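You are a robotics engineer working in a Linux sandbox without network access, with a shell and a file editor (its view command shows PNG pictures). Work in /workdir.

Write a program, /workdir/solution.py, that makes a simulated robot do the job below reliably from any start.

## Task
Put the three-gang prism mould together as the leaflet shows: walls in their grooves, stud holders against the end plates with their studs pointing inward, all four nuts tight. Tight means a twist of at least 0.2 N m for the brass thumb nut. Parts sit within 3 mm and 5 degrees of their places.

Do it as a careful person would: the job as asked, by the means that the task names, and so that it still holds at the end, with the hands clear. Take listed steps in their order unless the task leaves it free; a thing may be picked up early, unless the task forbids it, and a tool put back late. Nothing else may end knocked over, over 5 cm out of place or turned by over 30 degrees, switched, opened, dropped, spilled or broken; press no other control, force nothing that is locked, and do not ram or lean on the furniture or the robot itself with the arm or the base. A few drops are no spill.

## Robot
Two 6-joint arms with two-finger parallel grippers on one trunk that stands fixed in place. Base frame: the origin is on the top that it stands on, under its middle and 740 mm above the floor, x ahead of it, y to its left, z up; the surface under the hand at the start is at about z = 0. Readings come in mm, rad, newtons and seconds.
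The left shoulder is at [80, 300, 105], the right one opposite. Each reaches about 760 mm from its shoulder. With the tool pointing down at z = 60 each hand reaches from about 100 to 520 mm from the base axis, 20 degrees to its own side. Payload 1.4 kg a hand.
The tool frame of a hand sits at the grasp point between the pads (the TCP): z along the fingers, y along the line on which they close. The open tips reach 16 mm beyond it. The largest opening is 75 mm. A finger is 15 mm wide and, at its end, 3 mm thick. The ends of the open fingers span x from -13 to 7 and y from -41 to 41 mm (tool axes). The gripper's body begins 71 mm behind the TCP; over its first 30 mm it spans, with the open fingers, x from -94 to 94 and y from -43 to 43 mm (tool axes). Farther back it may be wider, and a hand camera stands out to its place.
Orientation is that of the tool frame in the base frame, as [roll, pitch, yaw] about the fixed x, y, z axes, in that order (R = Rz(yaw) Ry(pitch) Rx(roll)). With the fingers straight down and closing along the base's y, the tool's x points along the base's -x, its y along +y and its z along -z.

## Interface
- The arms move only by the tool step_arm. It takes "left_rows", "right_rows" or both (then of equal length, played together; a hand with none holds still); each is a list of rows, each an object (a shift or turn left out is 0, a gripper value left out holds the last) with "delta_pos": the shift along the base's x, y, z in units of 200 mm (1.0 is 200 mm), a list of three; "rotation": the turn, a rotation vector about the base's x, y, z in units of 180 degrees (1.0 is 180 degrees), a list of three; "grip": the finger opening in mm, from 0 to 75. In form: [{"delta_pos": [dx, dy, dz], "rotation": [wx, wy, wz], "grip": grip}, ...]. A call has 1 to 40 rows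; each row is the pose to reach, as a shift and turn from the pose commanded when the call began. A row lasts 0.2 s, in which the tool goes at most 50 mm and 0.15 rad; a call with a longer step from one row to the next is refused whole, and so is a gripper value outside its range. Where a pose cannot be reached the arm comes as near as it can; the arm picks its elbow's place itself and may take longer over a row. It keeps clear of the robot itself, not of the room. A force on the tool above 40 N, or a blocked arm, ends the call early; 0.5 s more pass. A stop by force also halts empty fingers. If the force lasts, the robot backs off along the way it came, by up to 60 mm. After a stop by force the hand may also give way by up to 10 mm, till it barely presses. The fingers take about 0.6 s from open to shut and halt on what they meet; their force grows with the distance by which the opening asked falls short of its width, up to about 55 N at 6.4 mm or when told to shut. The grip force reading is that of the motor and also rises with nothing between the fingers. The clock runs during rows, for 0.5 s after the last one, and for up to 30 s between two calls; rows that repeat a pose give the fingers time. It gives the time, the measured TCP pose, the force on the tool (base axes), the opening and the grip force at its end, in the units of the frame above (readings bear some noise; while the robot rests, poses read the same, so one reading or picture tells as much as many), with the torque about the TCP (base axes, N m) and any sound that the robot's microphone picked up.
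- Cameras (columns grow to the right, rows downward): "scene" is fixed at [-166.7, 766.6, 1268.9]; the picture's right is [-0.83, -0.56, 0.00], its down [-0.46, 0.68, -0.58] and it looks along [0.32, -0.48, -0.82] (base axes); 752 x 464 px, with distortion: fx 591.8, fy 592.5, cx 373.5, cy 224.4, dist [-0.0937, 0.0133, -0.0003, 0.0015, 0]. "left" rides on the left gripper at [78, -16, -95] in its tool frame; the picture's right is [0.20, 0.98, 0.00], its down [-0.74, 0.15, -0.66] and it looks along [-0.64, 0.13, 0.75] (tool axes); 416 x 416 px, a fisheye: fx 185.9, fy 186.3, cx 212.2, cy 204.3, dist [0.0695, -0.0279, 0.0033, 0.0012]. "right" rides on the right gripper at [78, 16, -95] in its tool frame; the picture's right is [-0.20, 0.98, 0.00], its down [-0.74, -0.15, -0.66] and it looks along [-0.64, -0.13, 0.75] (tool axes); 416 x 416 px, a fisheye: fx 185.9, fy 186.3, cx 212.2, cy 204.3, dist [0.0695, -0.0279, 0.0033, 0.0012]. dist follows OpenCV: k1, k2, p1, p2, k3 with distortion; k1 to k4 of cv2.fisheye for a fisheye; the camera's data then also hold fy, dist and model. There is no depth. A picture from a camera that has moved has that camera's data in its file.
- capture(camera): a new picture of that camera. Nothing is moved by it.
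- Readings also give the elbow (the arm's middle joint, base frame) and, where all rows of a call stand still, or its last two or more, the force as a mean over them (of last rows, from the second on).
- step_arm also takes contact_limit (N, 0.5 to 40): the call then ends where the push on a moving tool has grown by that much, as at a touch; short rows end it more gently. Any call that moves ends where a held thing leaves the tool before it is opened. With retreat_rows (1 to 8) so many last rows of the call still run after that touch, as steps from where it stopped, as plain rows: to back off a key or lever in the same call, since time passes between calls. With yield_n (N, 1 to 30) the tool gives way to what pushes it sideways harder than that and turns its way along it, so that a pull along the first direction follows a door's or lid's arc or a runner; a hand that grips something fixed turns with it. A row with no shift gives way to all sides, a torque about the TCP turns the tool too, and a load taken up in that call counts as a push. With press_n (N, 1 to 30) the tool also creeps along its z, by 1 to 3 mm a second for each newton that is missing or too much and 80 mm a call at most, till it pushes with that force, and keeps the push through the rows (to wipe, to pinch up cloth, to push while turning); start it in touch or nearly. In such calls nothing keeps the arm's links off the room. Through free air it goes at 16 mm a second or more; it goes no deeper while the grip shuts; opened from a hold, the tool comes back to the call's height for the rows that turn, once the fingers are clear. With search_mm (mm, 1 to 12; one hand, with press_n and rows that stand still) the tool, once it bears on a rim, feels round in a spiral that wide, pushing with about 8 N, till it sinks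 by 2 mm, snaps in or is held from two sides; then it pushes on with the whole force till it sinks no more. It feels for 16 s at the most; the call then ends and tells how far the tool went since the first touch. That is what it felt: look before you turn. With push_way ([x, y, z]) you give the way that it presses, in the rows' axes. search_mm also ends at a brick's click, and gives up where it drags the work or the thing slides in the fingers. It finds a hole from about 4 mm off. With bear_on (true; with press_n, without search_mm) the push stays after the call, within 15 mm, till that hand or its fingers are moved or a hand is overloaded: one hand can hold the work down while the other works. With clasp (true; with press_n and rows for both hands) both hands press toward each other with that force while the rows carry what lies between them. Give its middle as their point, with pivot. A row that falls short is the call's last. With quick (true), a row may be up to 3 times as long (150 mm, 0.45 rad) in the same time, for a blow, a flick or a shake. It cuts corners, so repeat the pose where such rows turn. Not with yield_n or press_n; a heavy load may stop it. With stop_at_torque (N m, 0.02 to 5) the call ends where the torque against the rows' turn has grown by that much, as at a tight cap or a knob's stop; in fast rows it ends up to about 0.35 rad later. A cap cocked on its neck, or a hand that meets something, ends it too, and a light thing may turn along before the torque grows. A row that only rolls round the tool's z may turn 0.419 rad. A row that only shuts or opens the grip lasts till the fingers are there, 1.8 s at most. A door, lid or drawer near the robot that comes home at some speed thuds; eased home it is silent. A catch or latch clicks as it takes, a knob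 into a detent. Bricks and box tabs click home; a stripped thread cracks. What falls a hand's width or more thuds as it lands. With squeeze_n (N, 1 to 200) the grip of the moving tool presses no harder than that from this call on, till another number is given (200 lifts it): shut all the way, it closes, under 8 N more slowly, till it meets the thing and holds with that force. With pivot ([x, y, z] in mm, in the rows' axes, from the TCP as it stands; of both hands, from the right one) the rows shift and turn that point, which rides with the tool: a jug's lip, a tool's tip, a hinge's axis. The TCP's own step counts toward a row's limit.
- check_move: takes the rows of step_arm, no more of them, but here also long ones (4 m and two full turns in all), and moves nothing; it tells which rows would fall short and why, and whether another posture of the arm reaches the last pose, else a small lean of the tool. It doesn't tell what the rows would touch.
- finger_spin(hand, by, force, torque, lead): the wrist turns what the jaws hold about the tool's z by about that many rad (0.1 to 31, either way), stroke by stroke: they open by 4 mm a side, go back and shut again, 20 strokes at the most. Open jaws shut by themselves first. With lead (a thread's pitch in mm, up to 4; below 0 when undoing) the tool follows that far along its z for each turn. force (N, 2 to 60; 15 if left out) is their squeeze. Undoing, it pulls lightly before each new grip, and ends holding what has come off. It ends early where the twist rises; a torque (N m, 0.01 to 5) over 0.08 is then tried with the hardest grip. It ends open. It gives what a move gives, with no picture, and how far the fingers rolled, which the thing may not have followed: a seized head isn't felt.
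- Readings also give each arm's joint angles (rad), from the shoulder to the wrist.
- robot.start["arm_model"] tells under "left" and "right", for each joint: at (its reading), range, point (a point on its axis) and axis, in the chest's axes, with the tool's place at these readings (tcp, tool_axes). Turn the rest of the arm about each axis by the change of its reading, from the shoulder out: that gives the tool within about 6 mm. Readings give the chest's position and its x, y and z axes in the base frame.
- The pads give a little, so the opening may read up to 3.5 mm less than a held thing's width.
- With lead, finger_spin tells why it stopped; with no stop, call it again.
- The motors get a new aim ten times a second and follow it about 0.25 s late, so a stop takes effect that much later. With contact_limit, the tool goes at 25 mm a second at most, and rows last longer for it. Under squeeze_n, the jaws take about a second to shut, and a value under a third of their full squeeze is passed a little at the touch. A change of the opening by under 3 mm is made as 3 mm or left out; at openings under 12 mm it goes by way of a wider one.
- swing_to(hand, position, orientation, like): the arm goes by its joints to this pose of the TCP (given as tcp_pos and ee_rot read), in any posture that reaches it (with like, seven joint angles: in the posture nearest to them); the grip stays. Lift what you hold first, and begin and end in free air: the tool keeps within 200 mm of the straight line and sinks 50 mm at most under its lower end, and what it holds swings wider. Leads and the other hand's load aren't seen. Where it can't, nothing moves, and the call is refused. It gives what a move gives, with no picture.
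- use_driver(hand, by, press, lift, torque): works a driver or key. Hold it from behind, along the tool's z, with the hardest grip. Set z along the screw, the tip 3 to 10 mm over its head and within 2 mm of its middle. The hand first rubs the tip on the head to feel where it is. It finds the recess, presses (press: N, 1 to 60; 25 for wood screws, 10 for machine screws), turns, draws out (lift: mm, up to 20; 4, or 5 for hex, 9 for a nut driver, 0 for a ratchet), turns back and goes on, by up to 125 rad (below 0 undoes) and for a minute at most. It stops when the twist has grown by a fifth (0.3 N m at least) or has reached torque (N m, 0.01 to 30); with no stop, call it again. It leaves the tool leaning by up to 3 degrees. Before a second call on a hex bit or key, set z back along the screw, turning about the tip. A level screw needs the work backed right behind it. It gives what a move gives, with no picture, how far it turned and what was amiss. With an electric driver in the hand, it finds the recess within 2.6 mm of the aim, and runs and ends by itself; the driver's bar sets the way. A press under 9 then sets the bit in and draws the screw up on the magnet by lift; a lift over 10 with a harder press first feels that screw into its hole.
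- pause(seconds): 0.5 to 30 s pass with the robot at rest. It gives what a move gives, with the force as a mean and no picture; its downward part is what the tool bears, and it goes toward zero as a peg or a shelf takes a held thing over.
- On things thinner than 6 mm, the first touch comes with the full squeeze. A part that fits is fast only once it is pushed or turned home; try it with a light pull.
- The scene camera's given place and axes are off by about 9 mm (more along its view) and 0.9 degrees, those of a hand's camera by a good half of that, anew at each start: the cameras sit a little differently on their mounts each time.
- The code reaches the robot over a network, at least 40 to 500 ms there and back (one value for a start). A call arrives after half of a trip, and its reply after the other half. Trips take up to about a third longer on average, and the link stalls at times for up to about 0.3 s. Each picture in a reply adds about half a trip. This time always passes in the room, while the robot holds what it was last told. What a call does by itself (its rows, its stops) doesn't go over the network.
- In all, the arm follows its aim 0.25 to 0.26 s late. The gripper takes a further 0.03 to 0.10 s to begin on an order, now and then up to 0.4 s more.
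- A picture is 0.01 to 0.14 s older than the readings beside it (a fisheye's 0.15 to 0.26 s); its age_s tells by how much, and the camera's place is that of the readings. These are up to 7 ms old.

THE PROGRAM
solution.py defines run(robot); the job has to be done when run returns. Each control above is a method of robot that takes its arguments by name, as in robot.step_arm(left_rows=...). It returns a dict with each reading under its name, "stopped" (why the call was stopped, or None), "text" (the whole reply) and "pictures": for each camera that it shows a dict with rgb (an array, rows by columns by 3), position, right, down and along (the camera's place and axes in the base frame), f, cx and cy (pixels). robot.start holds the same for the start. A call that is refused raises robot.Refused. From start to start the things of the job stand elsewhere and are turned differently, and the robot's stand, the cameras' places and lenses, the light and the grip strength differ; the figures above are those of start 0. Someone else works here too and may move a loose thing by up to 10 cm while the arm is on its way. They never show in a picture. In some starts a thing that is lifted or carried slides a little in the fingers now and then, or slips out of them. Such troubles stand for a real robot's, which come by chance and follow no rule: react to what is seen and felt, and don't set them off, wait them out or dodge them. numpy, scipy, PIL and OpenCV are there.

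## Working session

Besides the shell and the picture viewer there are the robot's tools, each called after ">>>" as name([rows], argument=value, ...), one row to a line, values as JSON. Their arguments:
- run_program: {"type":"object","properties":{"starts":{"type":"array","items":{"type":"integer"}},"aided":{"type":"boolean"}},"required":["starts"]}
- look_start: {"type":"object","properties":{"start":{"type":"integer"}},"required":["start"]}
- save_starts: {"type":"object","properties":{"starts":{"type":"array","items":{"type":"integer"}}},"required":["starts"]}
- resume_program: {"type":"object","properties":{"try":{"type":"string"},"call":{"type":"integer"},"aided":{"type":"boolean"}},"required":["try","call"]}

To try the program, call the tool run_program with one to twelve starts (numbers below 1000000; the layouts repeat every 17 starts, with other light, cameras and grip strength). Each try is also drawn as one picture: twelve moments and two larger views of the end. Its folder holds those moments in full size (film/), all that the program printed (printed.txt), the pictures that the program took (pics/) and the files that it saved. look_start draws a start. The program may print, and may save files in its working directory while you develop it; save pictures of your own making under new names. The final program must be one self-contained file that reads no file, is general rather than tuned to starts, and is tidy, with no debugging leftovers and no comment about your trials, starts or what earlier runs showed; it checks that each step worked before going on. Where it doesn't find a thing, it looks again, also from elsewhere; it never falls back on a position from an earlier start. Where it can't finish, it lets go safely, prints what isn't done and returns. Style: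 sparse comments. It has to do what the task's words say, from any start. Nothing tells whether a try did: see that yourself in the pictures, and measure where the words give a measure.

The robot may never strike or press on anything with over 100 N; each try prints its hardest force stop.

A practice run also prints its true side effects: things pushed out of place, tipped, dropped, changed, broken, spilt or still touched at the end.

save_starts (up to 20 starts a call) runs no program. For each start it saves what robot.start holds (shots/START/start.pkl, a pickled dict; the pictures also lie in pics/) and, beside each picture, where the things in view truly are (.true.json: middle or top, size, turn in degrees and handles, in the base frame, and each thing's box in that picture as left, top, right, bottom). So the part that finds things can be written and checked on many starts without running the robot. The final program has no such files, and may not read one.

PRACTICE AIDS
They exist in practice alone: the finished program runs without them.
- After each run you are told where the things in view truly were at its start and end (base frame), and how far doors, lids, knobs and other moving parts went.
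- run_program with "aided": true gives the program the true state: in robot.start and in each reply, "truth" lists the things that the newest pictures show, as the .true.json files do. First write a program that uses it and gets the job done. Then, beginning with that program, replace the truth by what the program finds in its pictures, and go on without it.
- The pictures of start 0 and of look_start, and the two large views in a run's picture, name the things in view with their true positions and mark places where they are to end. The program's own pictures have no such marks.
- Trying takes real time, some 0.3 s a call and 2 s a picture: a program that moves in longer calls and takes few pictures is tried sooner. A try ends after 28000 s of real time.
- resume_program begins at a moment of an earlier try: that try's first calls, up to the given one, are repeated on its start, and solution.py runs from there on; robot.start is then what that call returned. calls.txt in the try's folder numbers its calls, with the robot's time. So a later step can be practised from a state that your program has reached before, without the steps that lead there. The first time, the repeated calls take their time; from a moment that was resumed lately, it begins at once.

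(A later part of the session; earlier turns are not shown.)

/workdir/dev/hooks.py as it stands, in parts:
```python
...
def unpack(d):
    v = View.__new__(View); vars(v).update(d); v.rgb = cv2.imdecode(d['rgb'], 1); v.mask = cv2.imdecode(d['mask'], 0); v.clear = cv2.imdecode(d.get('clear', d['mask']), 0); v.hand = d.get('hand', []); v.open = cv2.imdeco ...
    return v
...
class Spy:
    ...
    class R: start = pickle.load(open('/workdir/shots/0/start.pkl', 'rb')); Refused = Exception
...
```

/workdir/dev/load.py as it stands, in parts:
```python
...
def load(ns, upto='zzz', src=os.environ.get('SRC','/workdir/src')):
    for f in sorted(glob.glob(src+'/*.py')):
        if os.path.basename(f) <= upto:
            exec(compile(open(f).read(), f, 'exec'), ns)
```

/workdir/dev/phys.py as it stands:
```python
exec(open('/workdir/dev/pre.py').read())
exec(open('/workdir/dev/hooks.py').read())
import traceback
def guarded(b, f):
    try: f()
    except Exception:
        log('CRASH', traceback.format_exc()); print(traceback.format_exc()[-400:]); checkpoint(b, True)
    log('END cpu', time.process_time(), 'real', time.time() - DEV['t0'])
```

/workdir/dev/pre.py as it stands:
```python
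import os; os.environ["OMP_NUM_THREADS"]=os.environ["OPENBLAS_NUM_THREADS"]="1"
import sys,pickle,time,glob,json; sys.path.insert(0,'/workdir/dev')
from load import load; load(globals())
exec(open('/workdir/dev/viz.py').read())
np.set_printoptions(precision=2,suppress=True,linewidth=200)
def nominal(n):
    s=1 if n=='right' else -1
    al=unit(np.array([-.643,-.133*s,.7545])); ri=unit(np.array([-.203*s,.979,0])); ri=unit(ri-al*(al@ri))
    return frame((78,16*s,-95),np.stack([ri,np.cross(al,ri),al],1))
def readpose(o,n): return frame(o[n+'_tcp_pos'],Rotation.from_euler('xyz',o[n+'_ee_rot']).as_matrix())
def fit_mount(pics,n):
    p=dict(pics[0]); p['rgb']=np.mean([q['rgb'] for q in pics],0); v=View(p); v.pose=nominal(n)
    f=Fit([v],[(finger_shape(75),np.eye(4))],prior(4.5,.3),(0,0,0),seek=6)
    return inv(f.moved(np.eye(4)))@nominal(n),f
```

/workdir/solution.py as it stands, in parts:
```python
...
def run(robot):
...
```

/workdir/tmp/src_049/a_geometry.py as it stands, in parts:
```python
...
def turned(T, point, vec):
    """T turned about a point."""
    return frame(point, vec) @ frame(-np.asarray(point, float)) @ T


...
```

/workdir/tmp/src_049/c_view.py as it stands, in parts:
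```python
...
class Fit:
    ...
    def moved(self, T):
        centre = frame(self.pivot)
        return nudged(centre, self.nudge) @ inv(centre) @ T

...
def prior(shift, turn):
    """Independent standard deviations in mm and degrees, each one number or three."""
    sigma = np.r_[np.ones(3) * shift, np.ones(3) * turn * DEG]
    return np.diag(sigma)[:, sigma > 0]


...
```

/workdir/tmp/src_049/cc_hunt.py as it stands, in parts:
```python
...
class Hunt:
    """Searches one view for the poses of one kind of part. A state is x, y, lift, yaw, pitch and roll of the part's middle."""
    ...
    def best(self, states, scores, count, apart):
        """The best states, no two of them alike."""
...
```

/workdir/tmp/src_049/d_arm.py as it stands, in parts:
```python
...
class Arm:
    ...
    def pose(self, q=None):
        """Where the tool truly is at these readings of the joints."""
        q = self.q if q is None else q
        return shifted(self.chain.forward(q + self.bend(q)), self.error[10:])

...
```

>>> run_program(starts=[76,64,77,120,73,74,66,82,68,54,81,60], aided=true)

```text
start 76: the program ran to its end; ended at 34 s after 25 calls; force stops 0; side effects: none; picture: runs/050_start76/film.png
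truly, at the start (base frame, mm): studded base plate middle [383.0, 91.0, 34.0], turned -93.0 degrees; grooved end plate middle [322.0, 568.0, 20.0], turned -109.0 degrees; grooved end plate middle [258.0, 482.0, 20.0], turned 71.0 degrees; mould wall middle [225.0, 271.0, 20.0], turned -106.0 degrees; mould wall middle [308.0, 332.0, 20.0], turned -91.0 degrees; mould wall middle [372.0, 332.0, 20.0], turned -75.0 degrees; mould wall middle [488.0, 482.0, 20.0], turned -48.0 degrees; brass stud holder middle [236.0, -183.0, 28.0], turned -83.0 degrees; brass stud holder middle [243.0, -243.0, 28.0], turned -83.0 degrees; brass stud holder middle [250.0, -302.0, 28.0], turned -83.0 degrees; brass stud holder middle [306.0, -160.0, 28.0], turned 97.0 degrees; brass stud holder middle [313.0, -219.0, 28.0], turned 97.0 degrees; brass stud holder middle [320.0, -279.0, 28.0], turned 97.0 degrees; blue clamp bar middle [326.0, -476.0, 5.0], turned 85.0 degrees; blue clamp bar middle [390.0, -381.0, 5.0], turned -89.0 degrees; brass thumb nut middle [163.0, 158.0, 8.0], turned 21.0 degrees
truly, at the end (base frame, mm): studded base plate middle [383.0, 91.0, 34.0], turned -93.0 degrees; grooved end plate middle [322.0, 568.0, 20.0], turned -109.0 degrees; grooved end plate middle [258.0, 482.0, 20.0], turned 71.0 degrees; mould wall middle [225.0, 271.0, 20.0], turned -106.0 degrees; mould wall middle [308.0, 332.0, 20.0], turned -91.0 degrees; mould wall middle [372.0, 332.0, 20.0], turned -75.0 degrees; mould wall middle [488.0, 482.0, 20.0], turned -48.0 degrees; brass stud holder middle [236.0, -183.0, 28.0], turned -83.0 degrees; brass stud holder middle [243.0, -243.0, 28.0], turned -83.0 degrees; brass stud holder middle [250.0, -302.0, 28.0], turned -83.0 degrees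; brass stud holder middle [306.0, -160.0, 28.0], turned 97.0 degrees; brass stud holder middle [313.0, -219.0, 28.0], turned 97.0 degrees; brass stud holder middle [320.0, -279.0, 28.0], turned 97.0 degrees; blue clamp bar middle [326.0, -476.0, 5.0], turned 85.0 degrees; blue clamp bar middle [390.0, -381.0, 5.0], turned -89.0 degrees; brass thumb nut middle [163.0, 158.0, 8.0], turned 21.0 degrees

start 64: the program ran to its end; ended at 44 s after 25 calls; force stops 0; side effects: none; picture: runs/050_start64/film.png
truly, at the start (base frame, mm): studded base plate middle [349.0, -23.0, 34.0], turned -88.0 degrees; grooved end plate middle [318.0, 466.0, 20.0], turned -67.0 degrees; grooved end plate middle [388.0, 395.0, 20.0], turned 95.0 degrees; mould wall middle [243.0, 212.0, 20.0], turned -95.0 degrees; mould wall middle [387.0, 245.0, 20.0], turned -88.0 degrees; mould wall middle [326.0, 250.0, 20.0], turned -102.0 degrees; mould wall middle [506.0, 307.0, 20.0], turned 21.0 degrees; brass stud holder middle [276.0, -214.0, 28.0], turned -118.0 degrees; brass stud holder middle [248.0, -268.0, 28.0], turned -118.0 degrees; brass stud holder middle [220.0, -321.0, 28.0], turned -118.0 degrees; brass stud holder middle [347.0, -235.0, 28.0], turned 62.0 degrees; brass stud holder middle [319.0, -288.0, 28.0], turned 62.0 degrees; brass stud holder middle [291.0, -341.0, 28.0], turned 62.0 degrees; blue clamp bar middle [300.0, -429.0, 5.0], turned 88.0 degrees; blue clamp bar middle [284.0, -551.0, 5.0], turned 127.0 degrees; brass thumb nut middle [88.0, 117.0, 8.0], turned 102.0 degrees
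truly, at the end (base frame, mm): studded base plate middle [349.0, -23.0, 34.0], turned -88.0 degrees; grooved end plate middle [318.0, 466.0, 20.0], turned -67.0 degrees; grooved end plate middle [388.0, 395.0, 20.0], turned 95.0 degrees; mould wall middle [243.0, 212.0, 20.0], turned -95.0 degrees; mould wall middle [387.0, 245.0, 20.0], turned -88.0 degrees; mould wall middle [326.0, 250.0, 20.0], turned -102.0 degrees; mould wall middle [506.0, 307.0, 20.0], turned 21.0 degrees; brass stud holder middle [276.0, -214.0, 28.0], turned -118.0 degrees; brass stud holder middle [248.0, -268.0, 28.0], turned -118.0 degrees; brass stud holder middle [220.0, -321.0, 28.0], turned -118.0 degrees; brass stud holder middle [347.0, -235.0, 28.0], turned 62.0 degrees; brass stud holder middle [319.0, -288.0, 28.0], turned 62.0 degrees; brass stud holder middle [291.0, -341.0, 28.0], turned 62.0 degrees; blue clamp bar middle [300.0, -429.0, 5.0], turned 88.0 degrees; blue clamp bar middle [284.0, -551.0, 5.0], turned 127.0 degrees; brass thumb nut middle [88.0, 117.0, 8.0], turned 102.0 degrees

start 77: the program ran to its end; ended at 34 s after 25 calls; force stops 0; side effects: none; picture: runs/050_start77/film.png
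truly, at the start (base frame, mm): studded base plate middle [328.0, -38.0, 34.0], turned -79.0 degrees; grooved end plate middle [164.0, 449.0, 20.0], turned -107.0 degrees; grooved end plate middle [356.0, 400.0, 20.0], turned 87.0 degrees; mould wall middle [146.0, 207.0, 20.0], turned -96.0 degrees; mould wall middle [229.0, 221.0, 20.0], turned -88.0 degrees; mould wall middle [338.0, 258.0, 20.0], turned -58.0 degrees; mould wall middle [445.0, 238.0, 20.0], turned -93.0 degrees; brass stud holder middle [246.0, -250.0, 28.0], turned -84.0 degrees; brass stud holder middle [252.0, -310.0, 28.0], turned -84.0 degrees; brass stud holder middle [258.0, -370.0, 28.0], turned -84.0 degrees; brass stud holder middle [316.0, -228.0, 28.0], turned 96.0 degrees; brass stud holder middle [322.0, -288.0, 28.0], turned 96.0 degrees; brass stud holder middle [328.0, -348.0, 28.0], turned 96.0 degrees; blue clamp bar middle [465.0, -439.0, 5.0], turned 112.0 degrees; blue clamp bar middle [264.0, -490.0, 5.0], turned 106.0 degrees; brass thumb nut middle [38.0, 138.0, 8.0], turned -66.0 degrees
truly, at the end (base frame, mm): studded base plate middle [328.0, -38.0, 34.0], turned -79.0 degrees; grooved end plate middle [164.0, 449.0, 20.0], turned -107.0 degrees; grooved end plate middle [356.0, 400.0, 20.0], turned 87.0 degrees; mould wall middle [146.0, 207.0, 20.0], turned -96.0 degrees; mould wall middle [229.0, 221.0, 20.0], turned -88.0 degrees; mould wall middle [338.0, 258.0, 20.0], turned -58.0 degrees; mould wall middle [445.0, 238.0, 20.0], turned -93.0 degrees; brass stud holder middle [246.0, -250.0, 28.0], turned -84.0 degrees; brass stud holder middle [252.0, -310.0, 28.0], turned -84.0 degrees; brass stud holder middle [258.0, -370.0, 28.0], turned -84.0 degrees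; brass stud holder middle [316.0, -228.0, 28.0], turned 96.0 degrees; brass stud holder middle [322.0, -288.0, 28.0], turned 96.0 degrees; brass stud holder middle [328.0, -348.0, 28.0], turned 96.0 degrees; blue clamp bar middle [465.0, -439.0, 5.0], turned 112.0 degrees; blue clamp bar middle [264.0, -490.0, 5.0], turned 106.0 degrees; brass thumb nut middle [105.0, -7.0, 8.0], turned -76.0 degrees

start 120: the program ran to its end; ended at 35 s after 25 calls; force stops 0; side effects: none; picture: runs/050_start120/film.png
truly, at the start (base frame, mm): studded base plate middle [401.0, 137.0, 34.0], turned -139.0 degrees; grooved end plate middle [713.0, 519.0, 20.0], turned 61.0 degrees; grooved end plate middle [693.0, 444.0, 20.0], turned 49.0 degrees; mould wall middle [492.0, 458.0, 20.0], turned -155.0 degrees; mould wall middle [546.0, 399.0, 20.0], turned -136.0 degrees; mould wall middle [567.0, 313.0, 20.0], turned -132.0 degrees; mould wall middle [715.0, 258.0, 20.0], turned 168.0 degrees; brass stud holder middle [137.0, 232.0, 20.0], turned 159.0 degrees; brass stud holder middle [149.0, 12.0, 28.0], turned -139.0 degrees; brass stud holder middle [104.0, -28.0, 28.0], turned -139.0 degrees; brass stud holder middle [207.0, -33.0, 28.0], turned 41.0 degrees; brass stud holder middle [162.0, -72.0, 28.0], turned 41.0 degrees; blue clamp bar middle [189.0, -180.0, 5.0], turned 141.0 degrees; blue clamp bar middle [-41.0, -87.0, 5.0], turned 45.0 degrees; brass thumb nut middle [345.0, 411.0, 8.0], turned 59.0 degrees; brass thumb nut middle [234.0, 308.0, 8.0], turned -81.0 degrees
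truly, at the end (base frame, mm): studded base plate middle [401.0, 137.0, 34.0], turned -139.0 degrees; grooved end plate middle [713.0, 519.0, 20.0], turned 61.0 degrees; grooved end plate middle [693.0, 444.0, 20.0], turned 49.0 degrees; mould wall middle [492.0, 458.0, 20.0], turned -155.0 degrees; mould wall middle [546.0, 399.0, 20.0], turned -136.0 degrees; mould wall middle [567.0, 313.0, 20.0], turned -132.0 degrees; mould wall middle [715.0, 258.0, 20.0], turned 168.0 degrees; brass stud holder middle [137.0, 232.0, 20.0], turned 159.0 degrees; brass stud holder middle [149.0, 12.0, 28.0], turned -139.0 degrees; brass stud holder middle [104.0, -28.0, 28.0], turned -139.0 degrees; brass stud holder middle [253.0, 6.0, 28.0], turned 41.0 degrees; brass stud holder middle [207.0, -33.0, 28.0], turned 41.0 degrees; brass stud holder middle [162.0, -72.0, 28.0], turned 41.0 degrees; blue clamp bar middle [189.0, -180.0, 5.0], turned 141.0 degrees; blue clamp bar middle [-41.0, -87.0, 5.0], turned 45.0 degrees; brass thumb nut middle [302.0, 267.0, 8.0], turned -118.0 degrees

start 73: the program ran to its end; ended at 33 s after 25 calls; force stops 0; side effects: none; picture: runs/050_start73/film.png
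truly, at the start (base frame, mm): studded base plate middle [366.0, -35.0, 34.0], turned -89.0 degrees; grooved end plate middle [298.0, 498.0, 20.0], turned 120.0 degrees; grooved end plate middle [415.0, 410.0, 20.0], turned 88.0 degrees; mould wall middle [187.0, 226.0, 20.0], turned -102.0 degrees; mould wall middle [297.0, 248.0, 20.0], turned -101.0 degrees; mould wall middle [370.0, 248.0, 20.0], turned -95.0 degrees; mould wall middle [466.0, 208.0, 20.0], turned -103.0 degrees; brass stud holder middle [311.0, -225.0, 28.0], turned -94.0 degrees; brass stud holder middle [307.0, -285.0, 28.0], turned -94.0 degrees; brass stud holder middle [303.0, -344.0, 28.0], turned -94.0 degrees; brass stud holder middle [384.0, -215.0, 28.0], turned 86.0 degrees; brass stud holder middle [380.0, -275.0, 28.0], turned 86.0 degrees; brass stud holder middle [410.0, -345.0, 20.0], turned 162.0 degrees; blue clamp bar middle [253.0, -431.0, 5.0], turned 96.0 degrees; blue clamp bar middle [275.0, -538.0, 5.0], turned -125.0 degrees; brass thumb nut middle [266.0, 122.0, 8.0], turned 89.0 degrees
truly, at the end (base frame, mm): studded base plate middle [366.0, -35.0, 34.0], turned -89.0 degrees; grooved end plate middle [298.0, 498.0, 20.0], turned 120.0 degrees; grooved end plate middle [415.0, 410.0, 20.0], turned 88.0 degrees; mould wall middle [187.0, 226.0, 20.0], turned -102.0 degrees; mould wall middle [297.0, 248.0, 20.0], turned -101.0 degrees; mould wall middle [370.0, 248.0, 20.0], turned -95.0 degrees; mould wall middle [466.0, 208.0, 20.0], turned -103.0 degrees; brass stud holder middle [311.0, -225.0, 28.0], turned -94.0 degrees; brass stud holder middle [307.0, -285.0, 28.0], turned -94.0 degrees; brass stud holder middle [303.0, -344.0, 28.0], turned -94.0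 degrees; brass stud holder middle [384.0, -215.0, 28.0], turned 86.0 degrees; brass stud holder middle [380.0, -275.0, 28.0], turned 86.0 degrees; brass stud holder middle [410.0, -345.0, 20.0], turned 162.0 degrees; blue clamp bar middle [253.0, -431.0, 5.0], turned 96.0 degrees; blue clamp bar middle [275.0, -538.0, 5.0], turned -125.0 degrees; brass thumb nut middle [266.0, 122.0, 8.0], turned 89.0 degrees

start 74: the program ran to its end; ended at 44 s after 25 calls; force stops 0; side effects: none; picture: runs/050_start74/film.png
truly, at the start (base frame, mm): studded base plate middle [386.0, -104.0, 34.0], turned -93.0 degrees; grooved end plate middle [445.0, 369.0, 20.0], turned -120.0 degrees; grooved end plate middle [240.0, 296.0, 20.0], turned 73.0 degrees; mould wall middle [224.0, 118.0, 20.0], turned 107.0 degrees; mould wall middle [314.0, 138.0, 20.0], turned -85.0 degrees; mould wall middle [354.0, 158.0, 20.0], turned -94.0 degrees; mould wall middle [527.0, 148.0, 20.0], turned 29.0 degrees; brass stud holder middle [325.0, -323.0, 28.0], turned -104.0 degrees; brass stud holder middle [310.0, -382.0, 28.0], turned -104.0 degrees; brass stud holder middle [295.0, -440.0, 28.0], turned -104.0 degrees; brass stud holder middle [398.0, -327.0, 28.0], turned 76.0 degrees; brass stud holder middle [383.0, -385.0, 28.0], turned 76.0 degrees; brass stud holder middle [368.0, -443.0, 28.0], turned 76.0 degrees; blue clamp bar middle [320.0, -557.0, 5.0], turned 105.0 degrees; blue clamp bar middle [337.0, -644.0, 5.0], turned 93.0 degrees; brass thumb nut middle [198.0, 0.0, 8.0], turned 5.0 degrees
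truly, at the end (base frame, mm): studded base plate middle [386.0, -104.0, 34.0], turned -93.0 degrees; grooved end plate middle [445.0, 369.0, 20.0], turned -120.0 degrees; grooved end plate middle [240.0, 296.0, 20.0], turned 73.0 degrees; mould wall middle [224.0, 118.0, 20.0], turned 107.0 degrees; mould wall middle [314.0, 138.0, 20.0], turned -85.0 degrees; mould wall middle [354.0, 158.0, 20.0], turned -94.0 degrees; mould wall middle [527.0, 148.0, 20.0], turned 29.0 degrees; brass stud holder middle [325.0, -323.0, 28.0], turned -104.0 degrees; brass stud holder middle [310.0, -382.0, 28.0], turned -104.0 degrees; brass stud holder middle [295.0, -440.0, 28.0], turned -104.0 degrees; brass stud holder middle [398.0, -327.0, 28.0], turned 76.0 degrees; brass stud holder middle [383.0, -385.0, 28.0], turned 76.0 degrees; brass stud holder middle [368.0, -443.0, 28.0], turned 76.0 degrees; blue clamp bar middle [320.0, -557.0, 5.0], turned 105.0 degrees; blue clamp bar middle [337.0, -644.0, 5.0], turned 93.0 degrees; brass thumb nut middle [198.0, 0.0, 8.0], turned 5.0 degrees

start 66: the program ran to its end; ended at 43 s after 25 calls; force stops 0; side effects: none; picture: runs/050_start66/film.png
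truly, at the start (base frame, mm): studded base plate middle [356.0, -41.0, 34.0], turned -96.0 degrees; grooved end plate middle [350.0, 480.0, 20.0], turned 41.0 degrees; grooved end plate middle [231.0, 362.0, 20.0], turned 90.0 degrees; mould wall middle [268.0, 217.0, 20.0], turned -90.0 degrees; mould wall middle [309.0, 229.0, 20.0], turned -92.0 degrees; mould wall middle [374.0, 214.0, 20.0], turned -93.0 degrees; mould wall middle [548.0, 254.0, 20.0], turned -170.0 degrees; brass stud holder middle [289.0, -234.0, 28.0], turned -86.0 degrees; brass stud holder middle [293.0, -294.0, 28.0], turned -86.0 degrees; brass stud holder middle [297.0, -354.0, 28.0], turned -86.0 degrees; brass stud holder middle [360.0, -215.0, 28.0], turned 94.0 degrees; brass stud holder middle [364.0, -275.0, 28.0], turned 94.0 degrees; brass stud holder middle [368.0, -334.0, 28.0], turned 94.0 degrees; blue clamp bar middle [231.0, -478.0, 5.0], turned -78.0 degrees; blue clamp bar middle [525.0, -510.0, 5.0], turned 152.0 degrees; brass thumb nut middle [100.0, 42.0, 8.0], turned -123.0 degrees
truly, at the end (base frame, mm): studded base plate middle [356.0, -41.0, 34.0], turned -96.0 degrees; grooved end plate middle [350.0, 480.0, 20.0], turned 41.0 degrees; grooved end plate middle [231.0, 362.0, 20.0], turned 90.0 degrees; mould wall middle [268.0, 217.0, 20.0], turned -90.0 degrees; mould wall middle [309.0, 229.0, 20.0], turned -92.0 degrees; mould wall middle [374.0, 214.0, 20.0], turned -93.0 degrees; mould wall middle [548.0, 254.0, 20.0], turned -170.0 degrees; brass stud holder middle [289.0, -234.0, 28.0], turned -86.0 degrees; brass stud holder middle [293.0, -294.0, 28.0], turned -86.0 degrees; brass stud holder middle [297.0, -354.0, 28.0], turned -86.0 degrees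; brass stud holder middle [360.0, -215.0, 28.0], turned 94.0 degrees; brass stud holder middle [364.0, -275.0, 28.0], turned 94.0 degrees; brass stud holder middle [368.0, -334.0, 28.0], turned 94.0 degrees; blue clamp bar middle [231.0, -478.0, 5.0], turned -78.0 degrees; blue clamp bar middle [525.0, -510.0, 5.0], turned 152.0 degrees; brass thumb nut middle [100.0, 42.0, 8.0], turned -123.0 degrees

start 82: the program ran to its end; ended at 37 s after 25 calls; force stops 0; side effects: none; picture: runs/050_start82/film.png
truly, at the start (base frame, mm): studded base plate middle [341.0, -90.0, 34.0], turned -90.0 degrees; grooved end plate middle [272.0, 408.0, 20.0], turned 121.0 degrees; grooved end plate middle [281.0, 316.0, 20.0], turned 96.0 degrees; mould wall middle [115.0, 62.0, 20.0], turned -115.0 degrees; mould wall middle [265.0, 193.0, 20.0], turned -81.0 degrees; mould wall middle [323.0, 154.0, 20.0], turned -98.0 degrees; mould wall middle [508.0, 280.0, 20.0], turned -139.0 degrees; brass stud holder middle [252.0, -286.0, 28.0], turned -91.0 degrees; brass stud holder middle [252.0, -346.0, 28.0], turned -91.0 degrees; brass stud holder middle [167.0, -400.0, 20.0], turned 130.0 degrees; brass stud holder middle [324.0, -272.0, 28.0], turned 89.0 degrees; brass stud holder middle [435.0, -285.0, 20.0], turned -64.0 degrees; brass stud holder middle [444.0, -437.0, 20.0], turned -179.0 degrees; blue clamp bar middle [438.0, -524.0, 5.0], turned -86.0 degrees; blue clamp bar middle [346.0, -625.0, 5.0], turned -124.0 degrees; brass thumb nut middle [192.0, 53.0, 8.0], turned -91.0 degrees
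truly, at the end (base frame, mm): studded base plate middle [341.0, -90.0, 34.0], turned -90.0 degrees; grooved end plate middle [272.0, 408.0, 20.0], turned 121.0 degrees; grooved end plate middle [281.0, 316.0, 20.0], turned 96.0 degrees; mould wall middle [115.0, 62.0, 20.0], turned -115.0 degrees; mould wall middle [265.0, 193.0, 20.0], turned -81.0 degrees; mould wall middle [323.0, 154.0, 20.0], turned -98.0 degrees; mould wall middle [508.0, 280.0, 20.0], turned -139.0 degrees; brass stud holder middle [252.0, -286.0, 28.0], turned -91.0 degrees; brass stud holder middle [252.0, -346.0, 28.0], turned -91.0 degrees; brass stud holder middle [167.0, -400.0, 20.0], turned 130.0 degrees; brass stud holder middle [324.0, -272.0, 28.0], turned 89.0 degrees; brass stud holder middle [435.0, -285.0, 20.0], turned -64.0 degrees; brass stud holder middle [444.0, -437.0, 20.0], turned -179.0 degrees; blue clamp bar middle [438.0, -524.0, 5.0], turned -86.0 degrees; blue clamp bar middle [346.0, -625.0, 5.0], turned -124.0 degrees; brass thumb nut middle [192.0, 53.0, 8.0], turned -91.0 degrees

start 68: the program ran to its end; ended at 33 s after 25 calls; force stops 0; side effects: none; picture: runs/050_start68/film.png
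truly, at the start (base frame, mm): studded base plate middle [385.0, -34.0, 34.0], turned -96.0 degrees; grooved end plate middle [460.0, 462.0, 20.0], turned 65.0 degrees; grooved end plate middle [245.0, 380.0, 20.0], turned -90.0 degrees; mould wall middle [199.0, 246.0, 20.0], turned -115.0 degrees; mould wall middle [278.0, 263.0, 20.0], turned -80.0 degrees; mould wall middle [338.0, 222.0, 20.0], turned -91.0 degrees; mould wall middle [442.0, 245.0, 20.0], turned 120.0 degrees; brass stud holder middle [244.0, -222.0, 28.0], turned -93.0 degrees; brass stud holder middle [241.0, -282.0, 28.0], turned -93.0 degrees; brass stud holder middle [238.0, -342.0, 28.0], turned -93.0 degrees; brass stud holder middle [316.0, -211.0, 28.0], turned 87.0 degrees; brass stud holder middle [313.0, -271.0, 28.0], turned 87.0 degrees; brass stud holder middle [310.0, -331.0, 28.0], turned 87.0 degrees; blue clamp bar middle [388.0, -407.0, 5.0], turned -91.0 degrees; blue clamp bar middle [295.0, -561.0, 5.0], turned 117.0 degrees; brass thumb nut middle [138.0, 49.0, 8.0], turned 83.0 degrees
truly, at the end (base frame, mm): studded base plate middle [385.0, -34.0, 34.0], turned -96.0 degrees; grooved end plate middle [460.0, 462.0, 20.0], turned 65.0 degrees; grooved end plate middle [245.0, 380.0, 20.0], turned -90.0 degrees; mould wall middle [199.0, 246.0, 20.0], turned -115.0 degrees; mould wall middle [278.0, 263.0, 20.0], turned -80.0 degrees; mould wall middle [338.0, 222.0, 20.0], turned -91.0 degrees; mould wall middle [442.0, 245.0, 20.0], turned 120.0 degrees; brass stud holder middle [244.0, -222.0, 28.0], turned -93.0 degrees; brass stud holder middle [241.0, -282.0, 28.0], turned -93.0 degrees; brass stud holder middle [238.0, -342.0, 28.0], turned -93.0 degrees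; brass stud holder middle [316.0, -211.0, 28.0], turned 87.0 degrees; brass stud holder middle [313.0, -271.0, 28.0], turned 87.0 degrees; brass stud holder middle [310.0, -331.0, 28.0], turned 87.0 degrees; blue clamp bar middle [388.0, -407.0, 5.0], turned -91.0 degrees; blue clamp bar middle [295.0, -561.0, 5.0], turned 117.0 degrees; brass thumb nut middle [138.0, 49.0, 8.0], turned 83.0 degrees

start 54: the program ran to its end; ended at 35 s after 25 calls; force stops 0; side effects: none; picture: runs/050_start54/film.png
truly, at the start (base frame, mm): studded base plate middle [385.0, -78.0, 34.0], turned -84.0 degrees; grooved end plate middle [397.0, 420.0, 20.0], turned 52.0 degrees; grooved end plate middle [231.0, 317.0, 20.0], turned 84.0 degrees; mould wall middle [217.0, 189.0, 20.0], turned -82.0 degrees; mould wall middle [288.0, 167.0, 20.0], turned -108.0 degrees; mould wall middle [361.0, 164.0, 20.0], turned -85.0 degrees; mould wall middle [531.0, 253.0, 20.0], turned -120.0 degrees; brass stud holder middle [304.0, -280.0, 28.0], turned -88.0 degrees; brass stud holder middle [306.0, -340.0, 28.0], turned -88.0 degrees; brass stud holder middle [307.0, -400.0, 28.0], turned -88.0 degrees; brass stud holder middle [376.0, -263.0, 28.0], turned 92.0 degrees; brass stud holder middle [377.0, -323.0, 28.0], turned 92.0 degrees; brass stud holder middle [435.0, -348.0, 12.0], turned 160.0 degrees; blue clamp bar middle [443.0, -501.0, 5.0], turned -92.0 degrees; blue clamp bar middle [182.0, -573.0, 5.0], turned 7.0 degrees; brass thumb nut middle [137.0, -57.0, 8.0], turned -148.0 degrees
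truly, at the end (base frame, mm): studded base plate middle [385.0, -78.0, 34.0], turned -84.0 degrees; grooved end plate middle [397.0, 420.0, 20.0], turned 52.0 degrees; grooved end plate middle [231.0, 317.0, 20.0], turned 84.0 degrees; mould wall middle [217.0, 189.0, 20.0], turned -82.0 degrees; mould wall middle [288.0, 167.0, 20.0], turned -108.0 degrees; mould wall middle [361.0, 164.0, 20.0], turned -85.0 degrees; mould wall middle [531.0, 253.0, 20.0], turned -120.0 degrees; brass stud holder middle [304.0, -280.0, 28.0], turned -88.0 degrees; brass stud holder middle [306.0, -340.0, 28.0], turned -88.0 degrees; brass stud holder middle [307.0, -400.0, 28.0], turned -88.0 degrees; brass stud holder middle [376.0, -263.0, 28.0], turned 92.0 degrees; brass stud holder middle [377.0, -323.0, 28.0], turned 92.0 degrees; brass stud holder middle [435.0, -348.0, 12.0], turned 160.0 degrees; blue clamp bar middle [443.0, -501.0, 5.0], turned -92.0 degrees; blue clamp bar middle [182.0, -573.0, 5.0], turned 7.0 degrees; brass thumb nut middle [137.0, -57.0, 8.0], turned -148.0 degrees

start 81: the program ran to its end; ended at 34 s after 25 calls; force stops 0; side effects: none; picture: runs/050_start81/film.png
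truly, at the start (base frame, mm): studded base plate middle [349.0, -23.0, 34.0], turned -88.0 degrees; grooved end plate middle [318.0, 466.0, 20.0], turned -67.0 degrees; grooved end plate middle [388.0, 395.0, 20.0], turned 95.0 degrees; mould wall middle [243.0, 212.0, 20.0], turned -95.0 degrees; mould wall middle [387.0, 245.0, 20.0], turned -88.0 degrees; mould wall middle [326.0, 250.0, 20.0], turned -102.0 degrees; mould wall middle [506.0, 307.0, 20.0], turned 21.0 degrees; brass stud holder middle [276.0, -214.0, 28.0], turned -118.0 degrees; brass stud holder middle [248.0, -268.0, 28.0], turned -118.0 degrees; brass stud holder middle [220.0, -321.0, 28.0], turned -118.0 degrees; brass stud holder middle [347.0, -235.0, 28.0], turned 62.0 degrees; brass stud holder middle [319.0, -288.0, 28.0], turned 62.0 degrees; brass stud holder middle [291.0, -341.0, 28.0], turned 62.0 degrees; blue clamp bar middle [300.0, -429.0, 5.0], turned 88.0 degrees; blue clamp bar middle [284.0, -551.0, 5.0], turned 127.0 degrees; brass thumb nut middle [88.0, 117.0, 8.0], turned 102.0 degrees
truly, at the end (base frame, mm): studded base plate middle [349.0, -23.0, 34.0], turned -88.0 degrees; grooved end plate middle [318.0, 466.0, 20.0], turned -67.0 degrees; grooved end plate middle [388.0, 395.0, 20.0], turned 95.0 degrees; mould wall middle [243.0, 212.0, 20.0], turned -95.0 degrees; mould wall middle [387.0, 245.0, 20.0], turned -88.0 degrees; mould wall middle [326.0, 250.0, 20.0], turned -102.0 degrees; mould wall middle [506.0, 307.0, 20.0], turned 21.0 degrees; brass stud holder middle [276.0, -214.0, 28.0], turned -118.0 degrees; brass stud holder middle [248.0, -268.0, 28.0], turned -118.0 degrees; brass stud holder middle [220.0, -321.0, 28.0], turned -118.0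 degrees; brass stud holder middle [347.0, -235.0, 28.0], turned 62.0 degrees; brass stud holder middle [319.0, -288.0, 28.0], turned 62.0 degrees; brass stud holder middle [291.0, -341.0, 28.0], turned 62.0 degrees; blue clamp bar middle [300.0, -429.0, 5.0], turned 88.0 degrees; blue clamp bar middle [284.0, -551.0, 5.0], turned 127.0 degrees; brass thumb nut middle [88.0, 117.0, 8.0], turned 102.0 degrees

start 60: the program ran to its end; ended at 40 s after 25 calls; force stops 0; side effects: none; picture: runs/050_start60/film.png
truly, at the start (base frame, mm): studded base plate middle [328.0, -38.0, 34.0], turned -79.0 degrees; grooved end plate middle [164.0, 449.0, 20.0], turned -107.0 degrees; grooved end plate middle [356.0, 400.0, 20.0], turned 87.0 degrees; mould wall middle [146.0, 207.0, 20.0], turned -96.0 degrees; mould wall middle [229.0, 221.0, 20.0], turned -88.0 degrees; mould wall middle [338.0, 258.0, 20.0], turned -58.0 degrees; mould wall middle [445.0, 238.0, 20.0], turned -93.0 degrees; brass stud holder middle [246.0, -250.0, 28.0], turned -84.0 degrees; brass stud holder middle [252.0, -310.0, 28.0], turned -84.0 degrees; brass stud holder middle [258.0, -370.0, 28.0], turned -84.0 degrees; brass stud holder middle [316.0, -228.0, 28.0], turned 96.0 degrees; brass stud holder middle [322.0, -288.0, 28.0], turned 96.0 degrees; brass stud holder middle [328.0, -348.0, 28.0], turned 96.0 degrees; blue clamp bar middle [465.0, -439.0, 5.0], turned 112.0 degrees; blue clamp bar middle [264.0, -490.0, 5.0], turned 106.0 degrees; brass thumb nut middle [38.0, 138.0, 8.0], turned -66.0 degrees
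truly, at the end (base frame, mm): studded base plate middle [328.0, -38.0, 34.0], turned -79.0 degrees; grooved end plate middle [164.0, 449.0, 20.0], turned -107.0 degrees; grooved end plate middle [356.0, 400.0, 20.0], turned 87.0 degrees; mould wall middle [146.0, 207.0, 20.0], turned -96.0 degrees; mould wall middle [229.0, 221.0, 20.0], turned -88.0 degrees; mould wall middle [338.0, 258.0, 20.0], turned -58.0 degrees; mould wall middle [445.0, 238.0, 20.0], turned -93.0 degrees; brass stud holder middle [246.0, -250.0, 28.0], turned -84.0 degrees; brass stud holder middle [252.0, -310.0, 28.0], turned -84.0 degrees; brass stud holder middle [258.0, -370.0, 28.0], turned -84.0 degrees; brass stud holder middle [316.0, -228.0, 28.0], turned 96.0 degrees; brass stud holder middle [322.0, -288.0, 28.0], turned 96.0 degrees; brass stud holder middle [328.0, -348.0, 28.0], turned 96.0 degrees; blue clamp bar middle [465.0, -439.0, 5.0], turned 112.0 degrees; blue clamp bar middle [264.0, -490.0, 5.0], turned 106.0 degrees; brass thumb nut middle [38.0, 138.0, 8.0], turned -66.0 degrees
```

```bash
cd /workdir; cat > tmp/b1.py <<'EOF'
exec(open('/workdir/dev/phys.py').read())
rows=[]
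for s in sys.argv[1:]:
    d=pickle.load(open('runs/050_start%s/boot.pkl'%s,'rb'))
    ims=[cv2.resize(unpack(v['view']).rgb[::-1,::-1],(260,260),interpolation=cv2.INTER_AREA) for v in d['views'] if v['name']!='scene']
    rows.append(np.hstack(ims))
cv2.imwrite('tmp/a.png',np.vstack(rows)[...,::-1])
EOF
python3 tmp/b1.py 76 120 74 77
```

```text
(no output)
```

View /workdir/tmp/a.png

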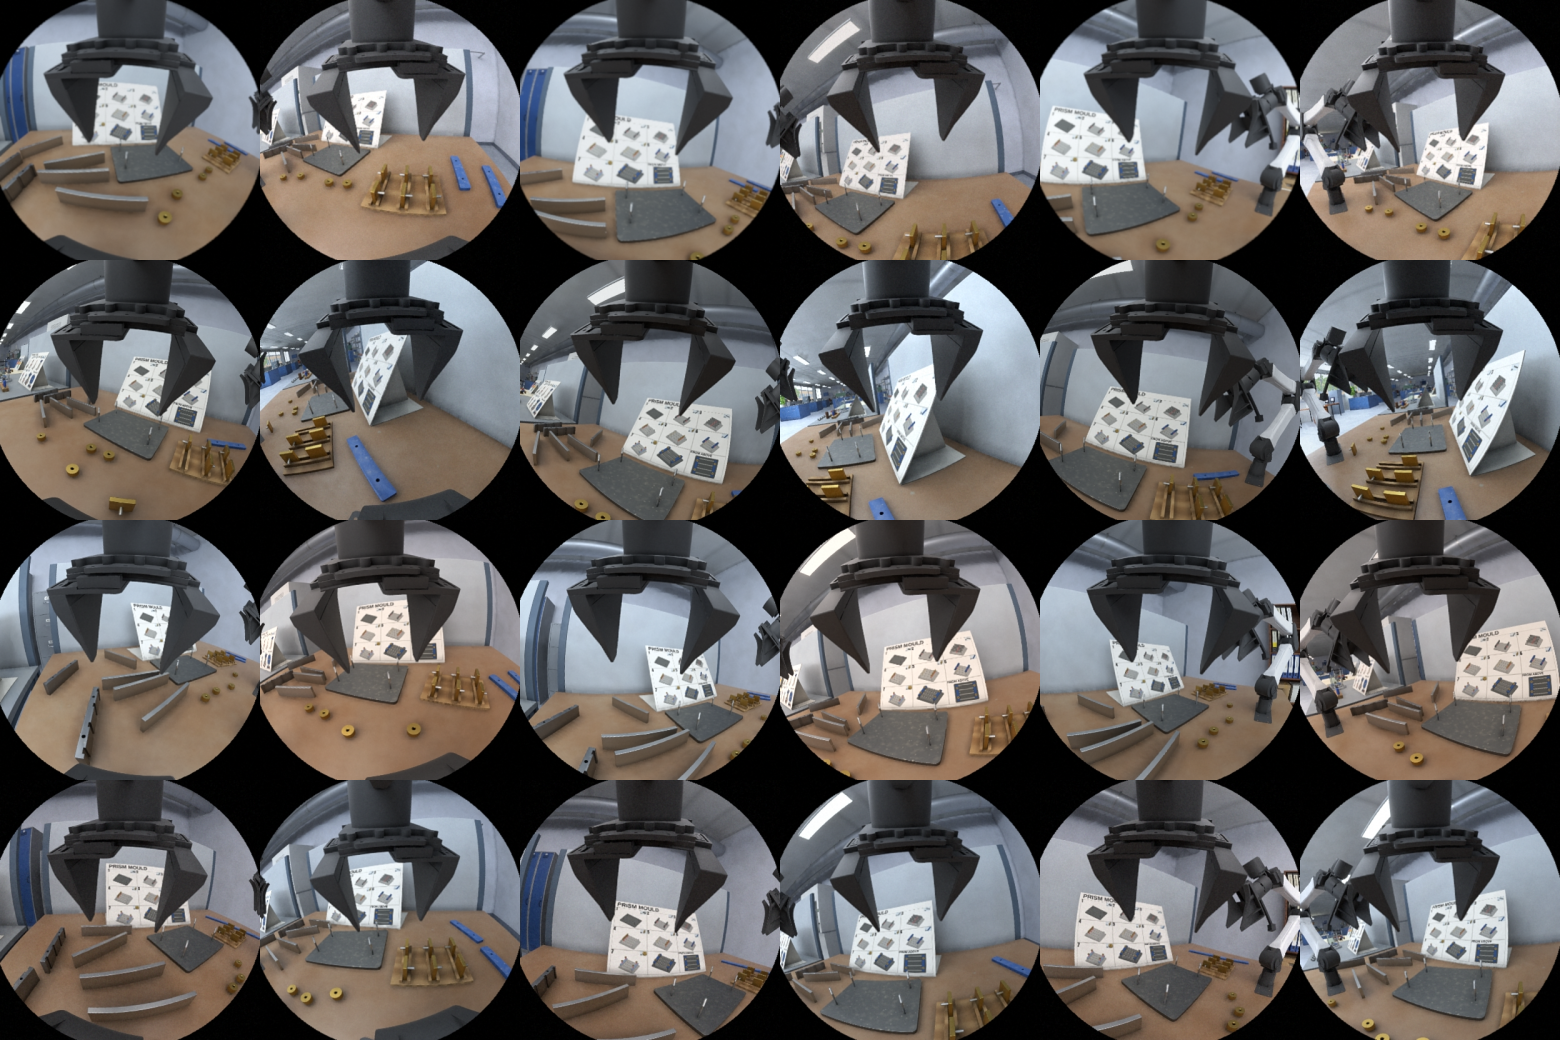

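```bash
cd /workdir; cat > tmp/b2.py <<'EOF'
exec(open('/workdir/dev/phys.py').read())
rng=np.random.default_rng(0)
def refs(s):
    for d in sorted(glob.glob('runs/0*_start*'))[::-1]:
        if int(d.split('start')[1])%17==s%17:
            cs=glob.glob(d+'/ckpt/*.pkl')
            if cs:
                st=pickle.load(open(min(cs,key=lambda c:int(os.path.basename(c)[:-4])),'rb'))
                return {p['kind']:p['pose'] for p in st['parts'] if p['kind'] in('base','leaflet')}
def spot(view,tool,kind):
    out=[]
    for _, T in Hunt(view, kind, lambda _: -30, rng).run(view.open, 1, (35, 0.04, 0.04), 5000)[:5]:
        fit = Fit([view], [(SHAPES[kind], T)], prior(12, 2.5), T[:3, 3], seek=5)
        out.append((fit.merit * min(fit.seen / 60, 1), fit.moved(T), fit.support))
    return sorted(out,key=lambda e:-e[0])
if __name__=='__main__':
  for s in map(int,sys.argv[1:]):
    d=pickle.load(open('runs/050_start%s/boot.pkl'%s,'rb')); R=refs(s)
    for kind in ('leaflet','base'):
        line='%3d %-7s'%(s,kind); t=time.process_time()
        for v in d['views']:
            if v['name']=='scene': continue
            out=spot(unpack(v['view']),v['tool'],kind)
            err=lambda T: np.linalg.norm((T-R[kind])[:2,3])
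            good=[o for o in out if err(o[1])<70]; bad=[o for o in out if err(o[1])>=70]
            line+=' | %.2f/%.2f %3.0f %4.0f'%(good[0][0] if good else 0,bad[0][0] if bad else 0,err(good[0][1]) if good else 0,(good[0][1]-R[kind])[2,3] if good else 0)
        print(line,'%.0fs'%(time.process_time()-t),flush=True)
EOF
(python3 tmp/b2.py 76 64 77 120 73 74 > tmp/a.out 2>&1 &); python3 tmp/b2.py 66 82 68 54 81 60; sleep 5; cat tmp/a.out
```

```text
 66 leaflet | 0.00/0.27   0    0 | 0.00/0.17   0    0 | 0.55/0.40  23  -17 | 0.32/0.28  22   27 | 0.54/0.29  26   -9 | 0.49/0.24  15   21 2s
 66 base    | 0.85/0.28  16  -19 | 0.81/0.45  22    6 | 0.82/0.29   3  -19 | 0.80/0.56  21    9 | 0.79/0.29   7  -15 | 0.81/0.33  23   11 3s
 82 leaflet | 0.03/0.20  59   16 | 0.27/0.16  69  -13 | 0.42/0.33  22  -34 | 0.53/0.27  50   17 | 0.55/0.31  28  -42 | 0.57/0.37  27    3 3s
 82 base    | 0.75/0.26   7  -34 | 0.77/0.32  14  -13 | 0.69/0.38   9  -32 | 0.66/0.42   8  -12 | 0.54/0.33  35  -23 | 0.71/0.35  11  -12 3s
 68 leaflet | 0.43/0.23  16  -24 | 0.20/0.26  35  -28 | 0.43/0.31  31   -5 | 0.51/0.39   5  -23 | 0.55/0.31  13  -16 | 0.39/0.37  39  -15 3s
 68 base    | 0.70/0.00   8  -15 | 0.77/0.43   7  -19 | 0.71/0.24   1  -17 | 0.72/0.46   5  -18 | 0.60/0.31   5  -12 | 0.70/0.44   7  -21 3s
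 54 leaflet | 0.08/0.29  36  -10 | 0.15/0.13  46  -42 | 0.00/0.43   0    0 | 0.00/0.34   0    0 | 0.29/0.38  55  -30 | 0.02/0.40  50   27 3s
 54 base    | 0.00/0.35   0    0 | 0.00/0.50   0    0 | 0.00/0.43   0    0 | 0.00/0.50   0    0 | 0.00/0.55   0    0 | 0.54/0.49  53  -46 3s
 81 leaflet | 0.32/0.29  67  -51 | 0.00/0.34   0    0 | 0.47/0.38  56  -44 | 0.29/0.39  50   -9 | 0.60/0.38  23  -60 | 0.27/0.36  66    7 2s
 81 base    | 0.73/0.28  38  -45 | 0.00/0.33   0    0 | 0.00/0.49   0    0 | 0.68/0.56  43  -52 | 0.72/0.46  34  -49 | 0.00/0.58   0    0 3s
 60 leaflet | 0.25/0.19  24  -25 | 0.29/0.26  47  -23 | 0.29/0.49  53  -27 | 0.66/0.41  47  -29 | 0.00/0.58   0    0 | 0.00/0.40   0    0 2s
 60 base    | 0.69/0.33  29  -19 | 0.00/0.36   0    0 | 0.72/0.30  27  -22 | 0.73/0.54  15  -21 | 0.74/0.39  25  -27 | 0.72/0.47  11  -20 3s
 76 leaflet | 0.27/0.35  52  -10 | 0.23/0.22  63  -43 | 0.47/0.25  47  -11 | 0.24/0.42  61  -31 | 0.56/0.26  34  -22 | 0.00/0.31   0    0 3s
 76 base    | 0.73/0.28  26   -4 | 0.78/0.45  37  -22 | 0.73/0.27  22  -14 | 0.62/0.39  39  -18 | 0.73/0.42  25  -17 | 0.49/0.29  62  -25 3s
 64 leaflet | 0.14/0.26  59  -29 | 0.21/0.22   5   18 | 0.48/0.34  56  -44 | 0.27/0.34  27    8 | 0.40/0.33  30   14 | 0.40/0.34  50  -50 2s
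 64 base    | 0.00/0.30   0    0 | 0.00/0.35   0    0 | 0.70/0.54  37  -45 | 0.00/0.50   0    0 | 0.77/0.63  35  -49 | 0.00/0.34   0    0 3s
 77 leaflet | 0.18/0.43  43  -19 | 0.00/0.34   0    0 | 0.00/0.47   0    0 | 0.00/0.40   0    0 | 0.00/0.58   0    0 | 0.58/0.42  45  -33 3s
 77 base    | 0.84/0.45  32  -19 | 0.81/0.37  18  -20 | 0.78/0.63  29  -21 | 0.77/0.55  15  -21 | 0.81/0.31  27  -28 | 0.00/0.44   0    0 3s
120 leaflet | 0.00/0.30   0    0 | 0.17/0.22  25   -5 | 0.27/0.27  57   44 | 0.21/0.23  54   -1 | 0.24/0.34  29    4 | 0.00/0.24   0    0 3s
120 base    | 0.44/0.60  50   22 | 0.67/0.25  12   10 | 0.00/0.55   0    0 | 0.81/0.00  12    7 | 0.00/0.54   0    0 | 0.87/0.21  15    8 3s
 73 leaflet | 0.00/0.38   0    0 | 0.17/0.21  62  -38 | 0.43/0.37   6  -17 | 0.39/0.25  23    2 | 0.53/0.40   8  -28 | 0.60/0.35   2  -11 2s
 73 base    | 0.86/0.31  11  -16 | 0.83/0.00   5   -8 | 0.82/0.50   8  -13 | 0.81/0.57   4   -9 | 0.82/0.28   8  -18 | 0.77/0.59   5   -8 3s
 74 leaflet | 0.00/0.34   0    0 | 0.44/0.22  18  -26 | 0.35/0.42   3  -12 | 0.64/0.32   7  -20 | 0.00/0.35   0    0 | 0.51/0.25  10  -17 2s
 74 base    | 0.75/0.32   4   -3 | 0.77/0.30  11  -15 | 0.63/0.31  14    3 | 0.72/0.56   3  -19 | 0.75/0.34  22  -19 | 0.75/0.50   1  -18 3s
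```

```bash
cd /workdir; cat > tmp/b3.py <<'EOF'
exec(open('/workdir/tmp/b2.py').read().split("if __name__")[0])
for s in (76,64,77,120,73,74,66,82,68,54,81,60):
    d=pickle.load(open('runs/050_start%s/boot.pkl'%s,'rb')); R=refs(s); line='%3d'%s
    for v in d['views']:
        if v['name']=='scene' or v['pitch']==0: continue
        view=unpack(v['view']); best=None
        for a in (-6,-3,0,3,6):
            T=turned(R['base'],v['tool'][:3,3],view.pose[:3,0]*a*DEG)
            f=Fit([view],[(SHAPES['base'],T)],prior(10,3),v['tool'][:3,3],seek=8)
            if not best or f.merit*min(f.seen,60)>best[0].merit*min(best[0].seen,60): best=(f,f.moved(T))
        f,T=best; g=gap(R['base'],T)
        line+=' | %.2f %3d z%4.0f '%(f.merit,f.seen,g[2])+' '.join('%4.1f'%x for x in g[3:]/DEG)
    print(line,flush=True)
EOF
python3 tmp/b3.py; python3 tmp/b1.py 54 64 81
```

```text
 76 | 0.73 145 z -14 -1.0  1.5 -3.0 | 0.81  92 z -33  0.3  6.6 -0.9 | 0.71 139 z -17 -0.5  1.9 -3.3 | 0.81  86 z -49 -2.3  6.4 -0.9
 64 | 0.79 115 z -45  2.5  5.4 -1.1 | 0.67 116 z -49 -5.0  5.2  3.0 | 0.81 108 z -49  4.3  4.3 -1.2 | 0.72 118 z -49 -6.3  3.0  3.2
 77 | 0.76 107 z -21 -0.1  2.7 -3.8 | 0.78 127 z -21 -1.4  2.2  1.0 | 0.80 109 z -28  1.2  3.1 -3.8 | 0.80 135 z -24 -1.9  1.9  1.3
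120 | 0.71 116 z -52  3.3  6.8 -1.1 | 0.87  81 z   8  1.5 -0.7 -1.1 | 0.68 103 z -47  5.8  5.5 -1.4 | 0.87  77 z   8  2.1 -0.0 -0.6
 73 | 0.83 101 z -12 -0.9  1.4 -0.6 | 0.82 119 z  -8  0.4  1.1 -0.8 | 0.82  96 z -17 -0.3  2.0 -0.7 | 0.82 112 z  -8  0.8  0.8 -0.7
 74 | 0.76  88 z  -1 -3.7  4.4  1.8 | 0.73 126 z -18 -1.6  0.9  1.8 | 0.76  86 z -20 -1.4  5.7  1.8 | 0.75 138 z -17 -1.9  0.6  1.8
 66 | 0.80 109 z -18  1.5  0.2 -2.3 | 0.80 120 z   9  0.7 -2.5  0.1 | 0.80 101 z -15  1.3  0.1 -2.4 | 0.80 117 z  11  1.8 -2.0  0.1
 82 | 0.71  95 z -31 -0.3  5.5  2.0 | 0.68 125 z -11 -0.8  0.5  1.7 | 0.74  91 z -40  1.2  5.1  1.9 | 0.70 145 z -12 -0.6  0.4  2.0
 68 | 0.71 102 z -17  1.0  0.4 -0.6 | 0.72 121 z -17 -0.5  1.8  0.1 | 0.69  96 z -13  0.8  0.3 -0.9 | 0.70 116 z -21 -1.0  1.7  0.4
 54 | 0.74  95 z -74  4.1  8.2 -0.9 | 0.62 144 z -65 -8.2  5.9  1.9 | 0.75  91 z -79  7.1  5.9 -1.0 | 0.63 121 z -49 -9.4  2.1  2.2
 81 | 0.73 115 z -46  2.7  5.6 -1.1 | 0.70 106 z -52 -5.0  5.2  3.2 | 0.77 108 z -48  4.3  4.1 -1.1 | 0.74 112 z -48 -6.3  2.9  3.1
 60 | 0.70 108 z -21  0.1  2.9 -3.2 | 0.73 123 z -20 -1.5  1.9  1.6 | 0.73 111 z -27  1.1  2.9 -3.2 | 0.74 141 z -21 -1.8  1.4  1.7
```

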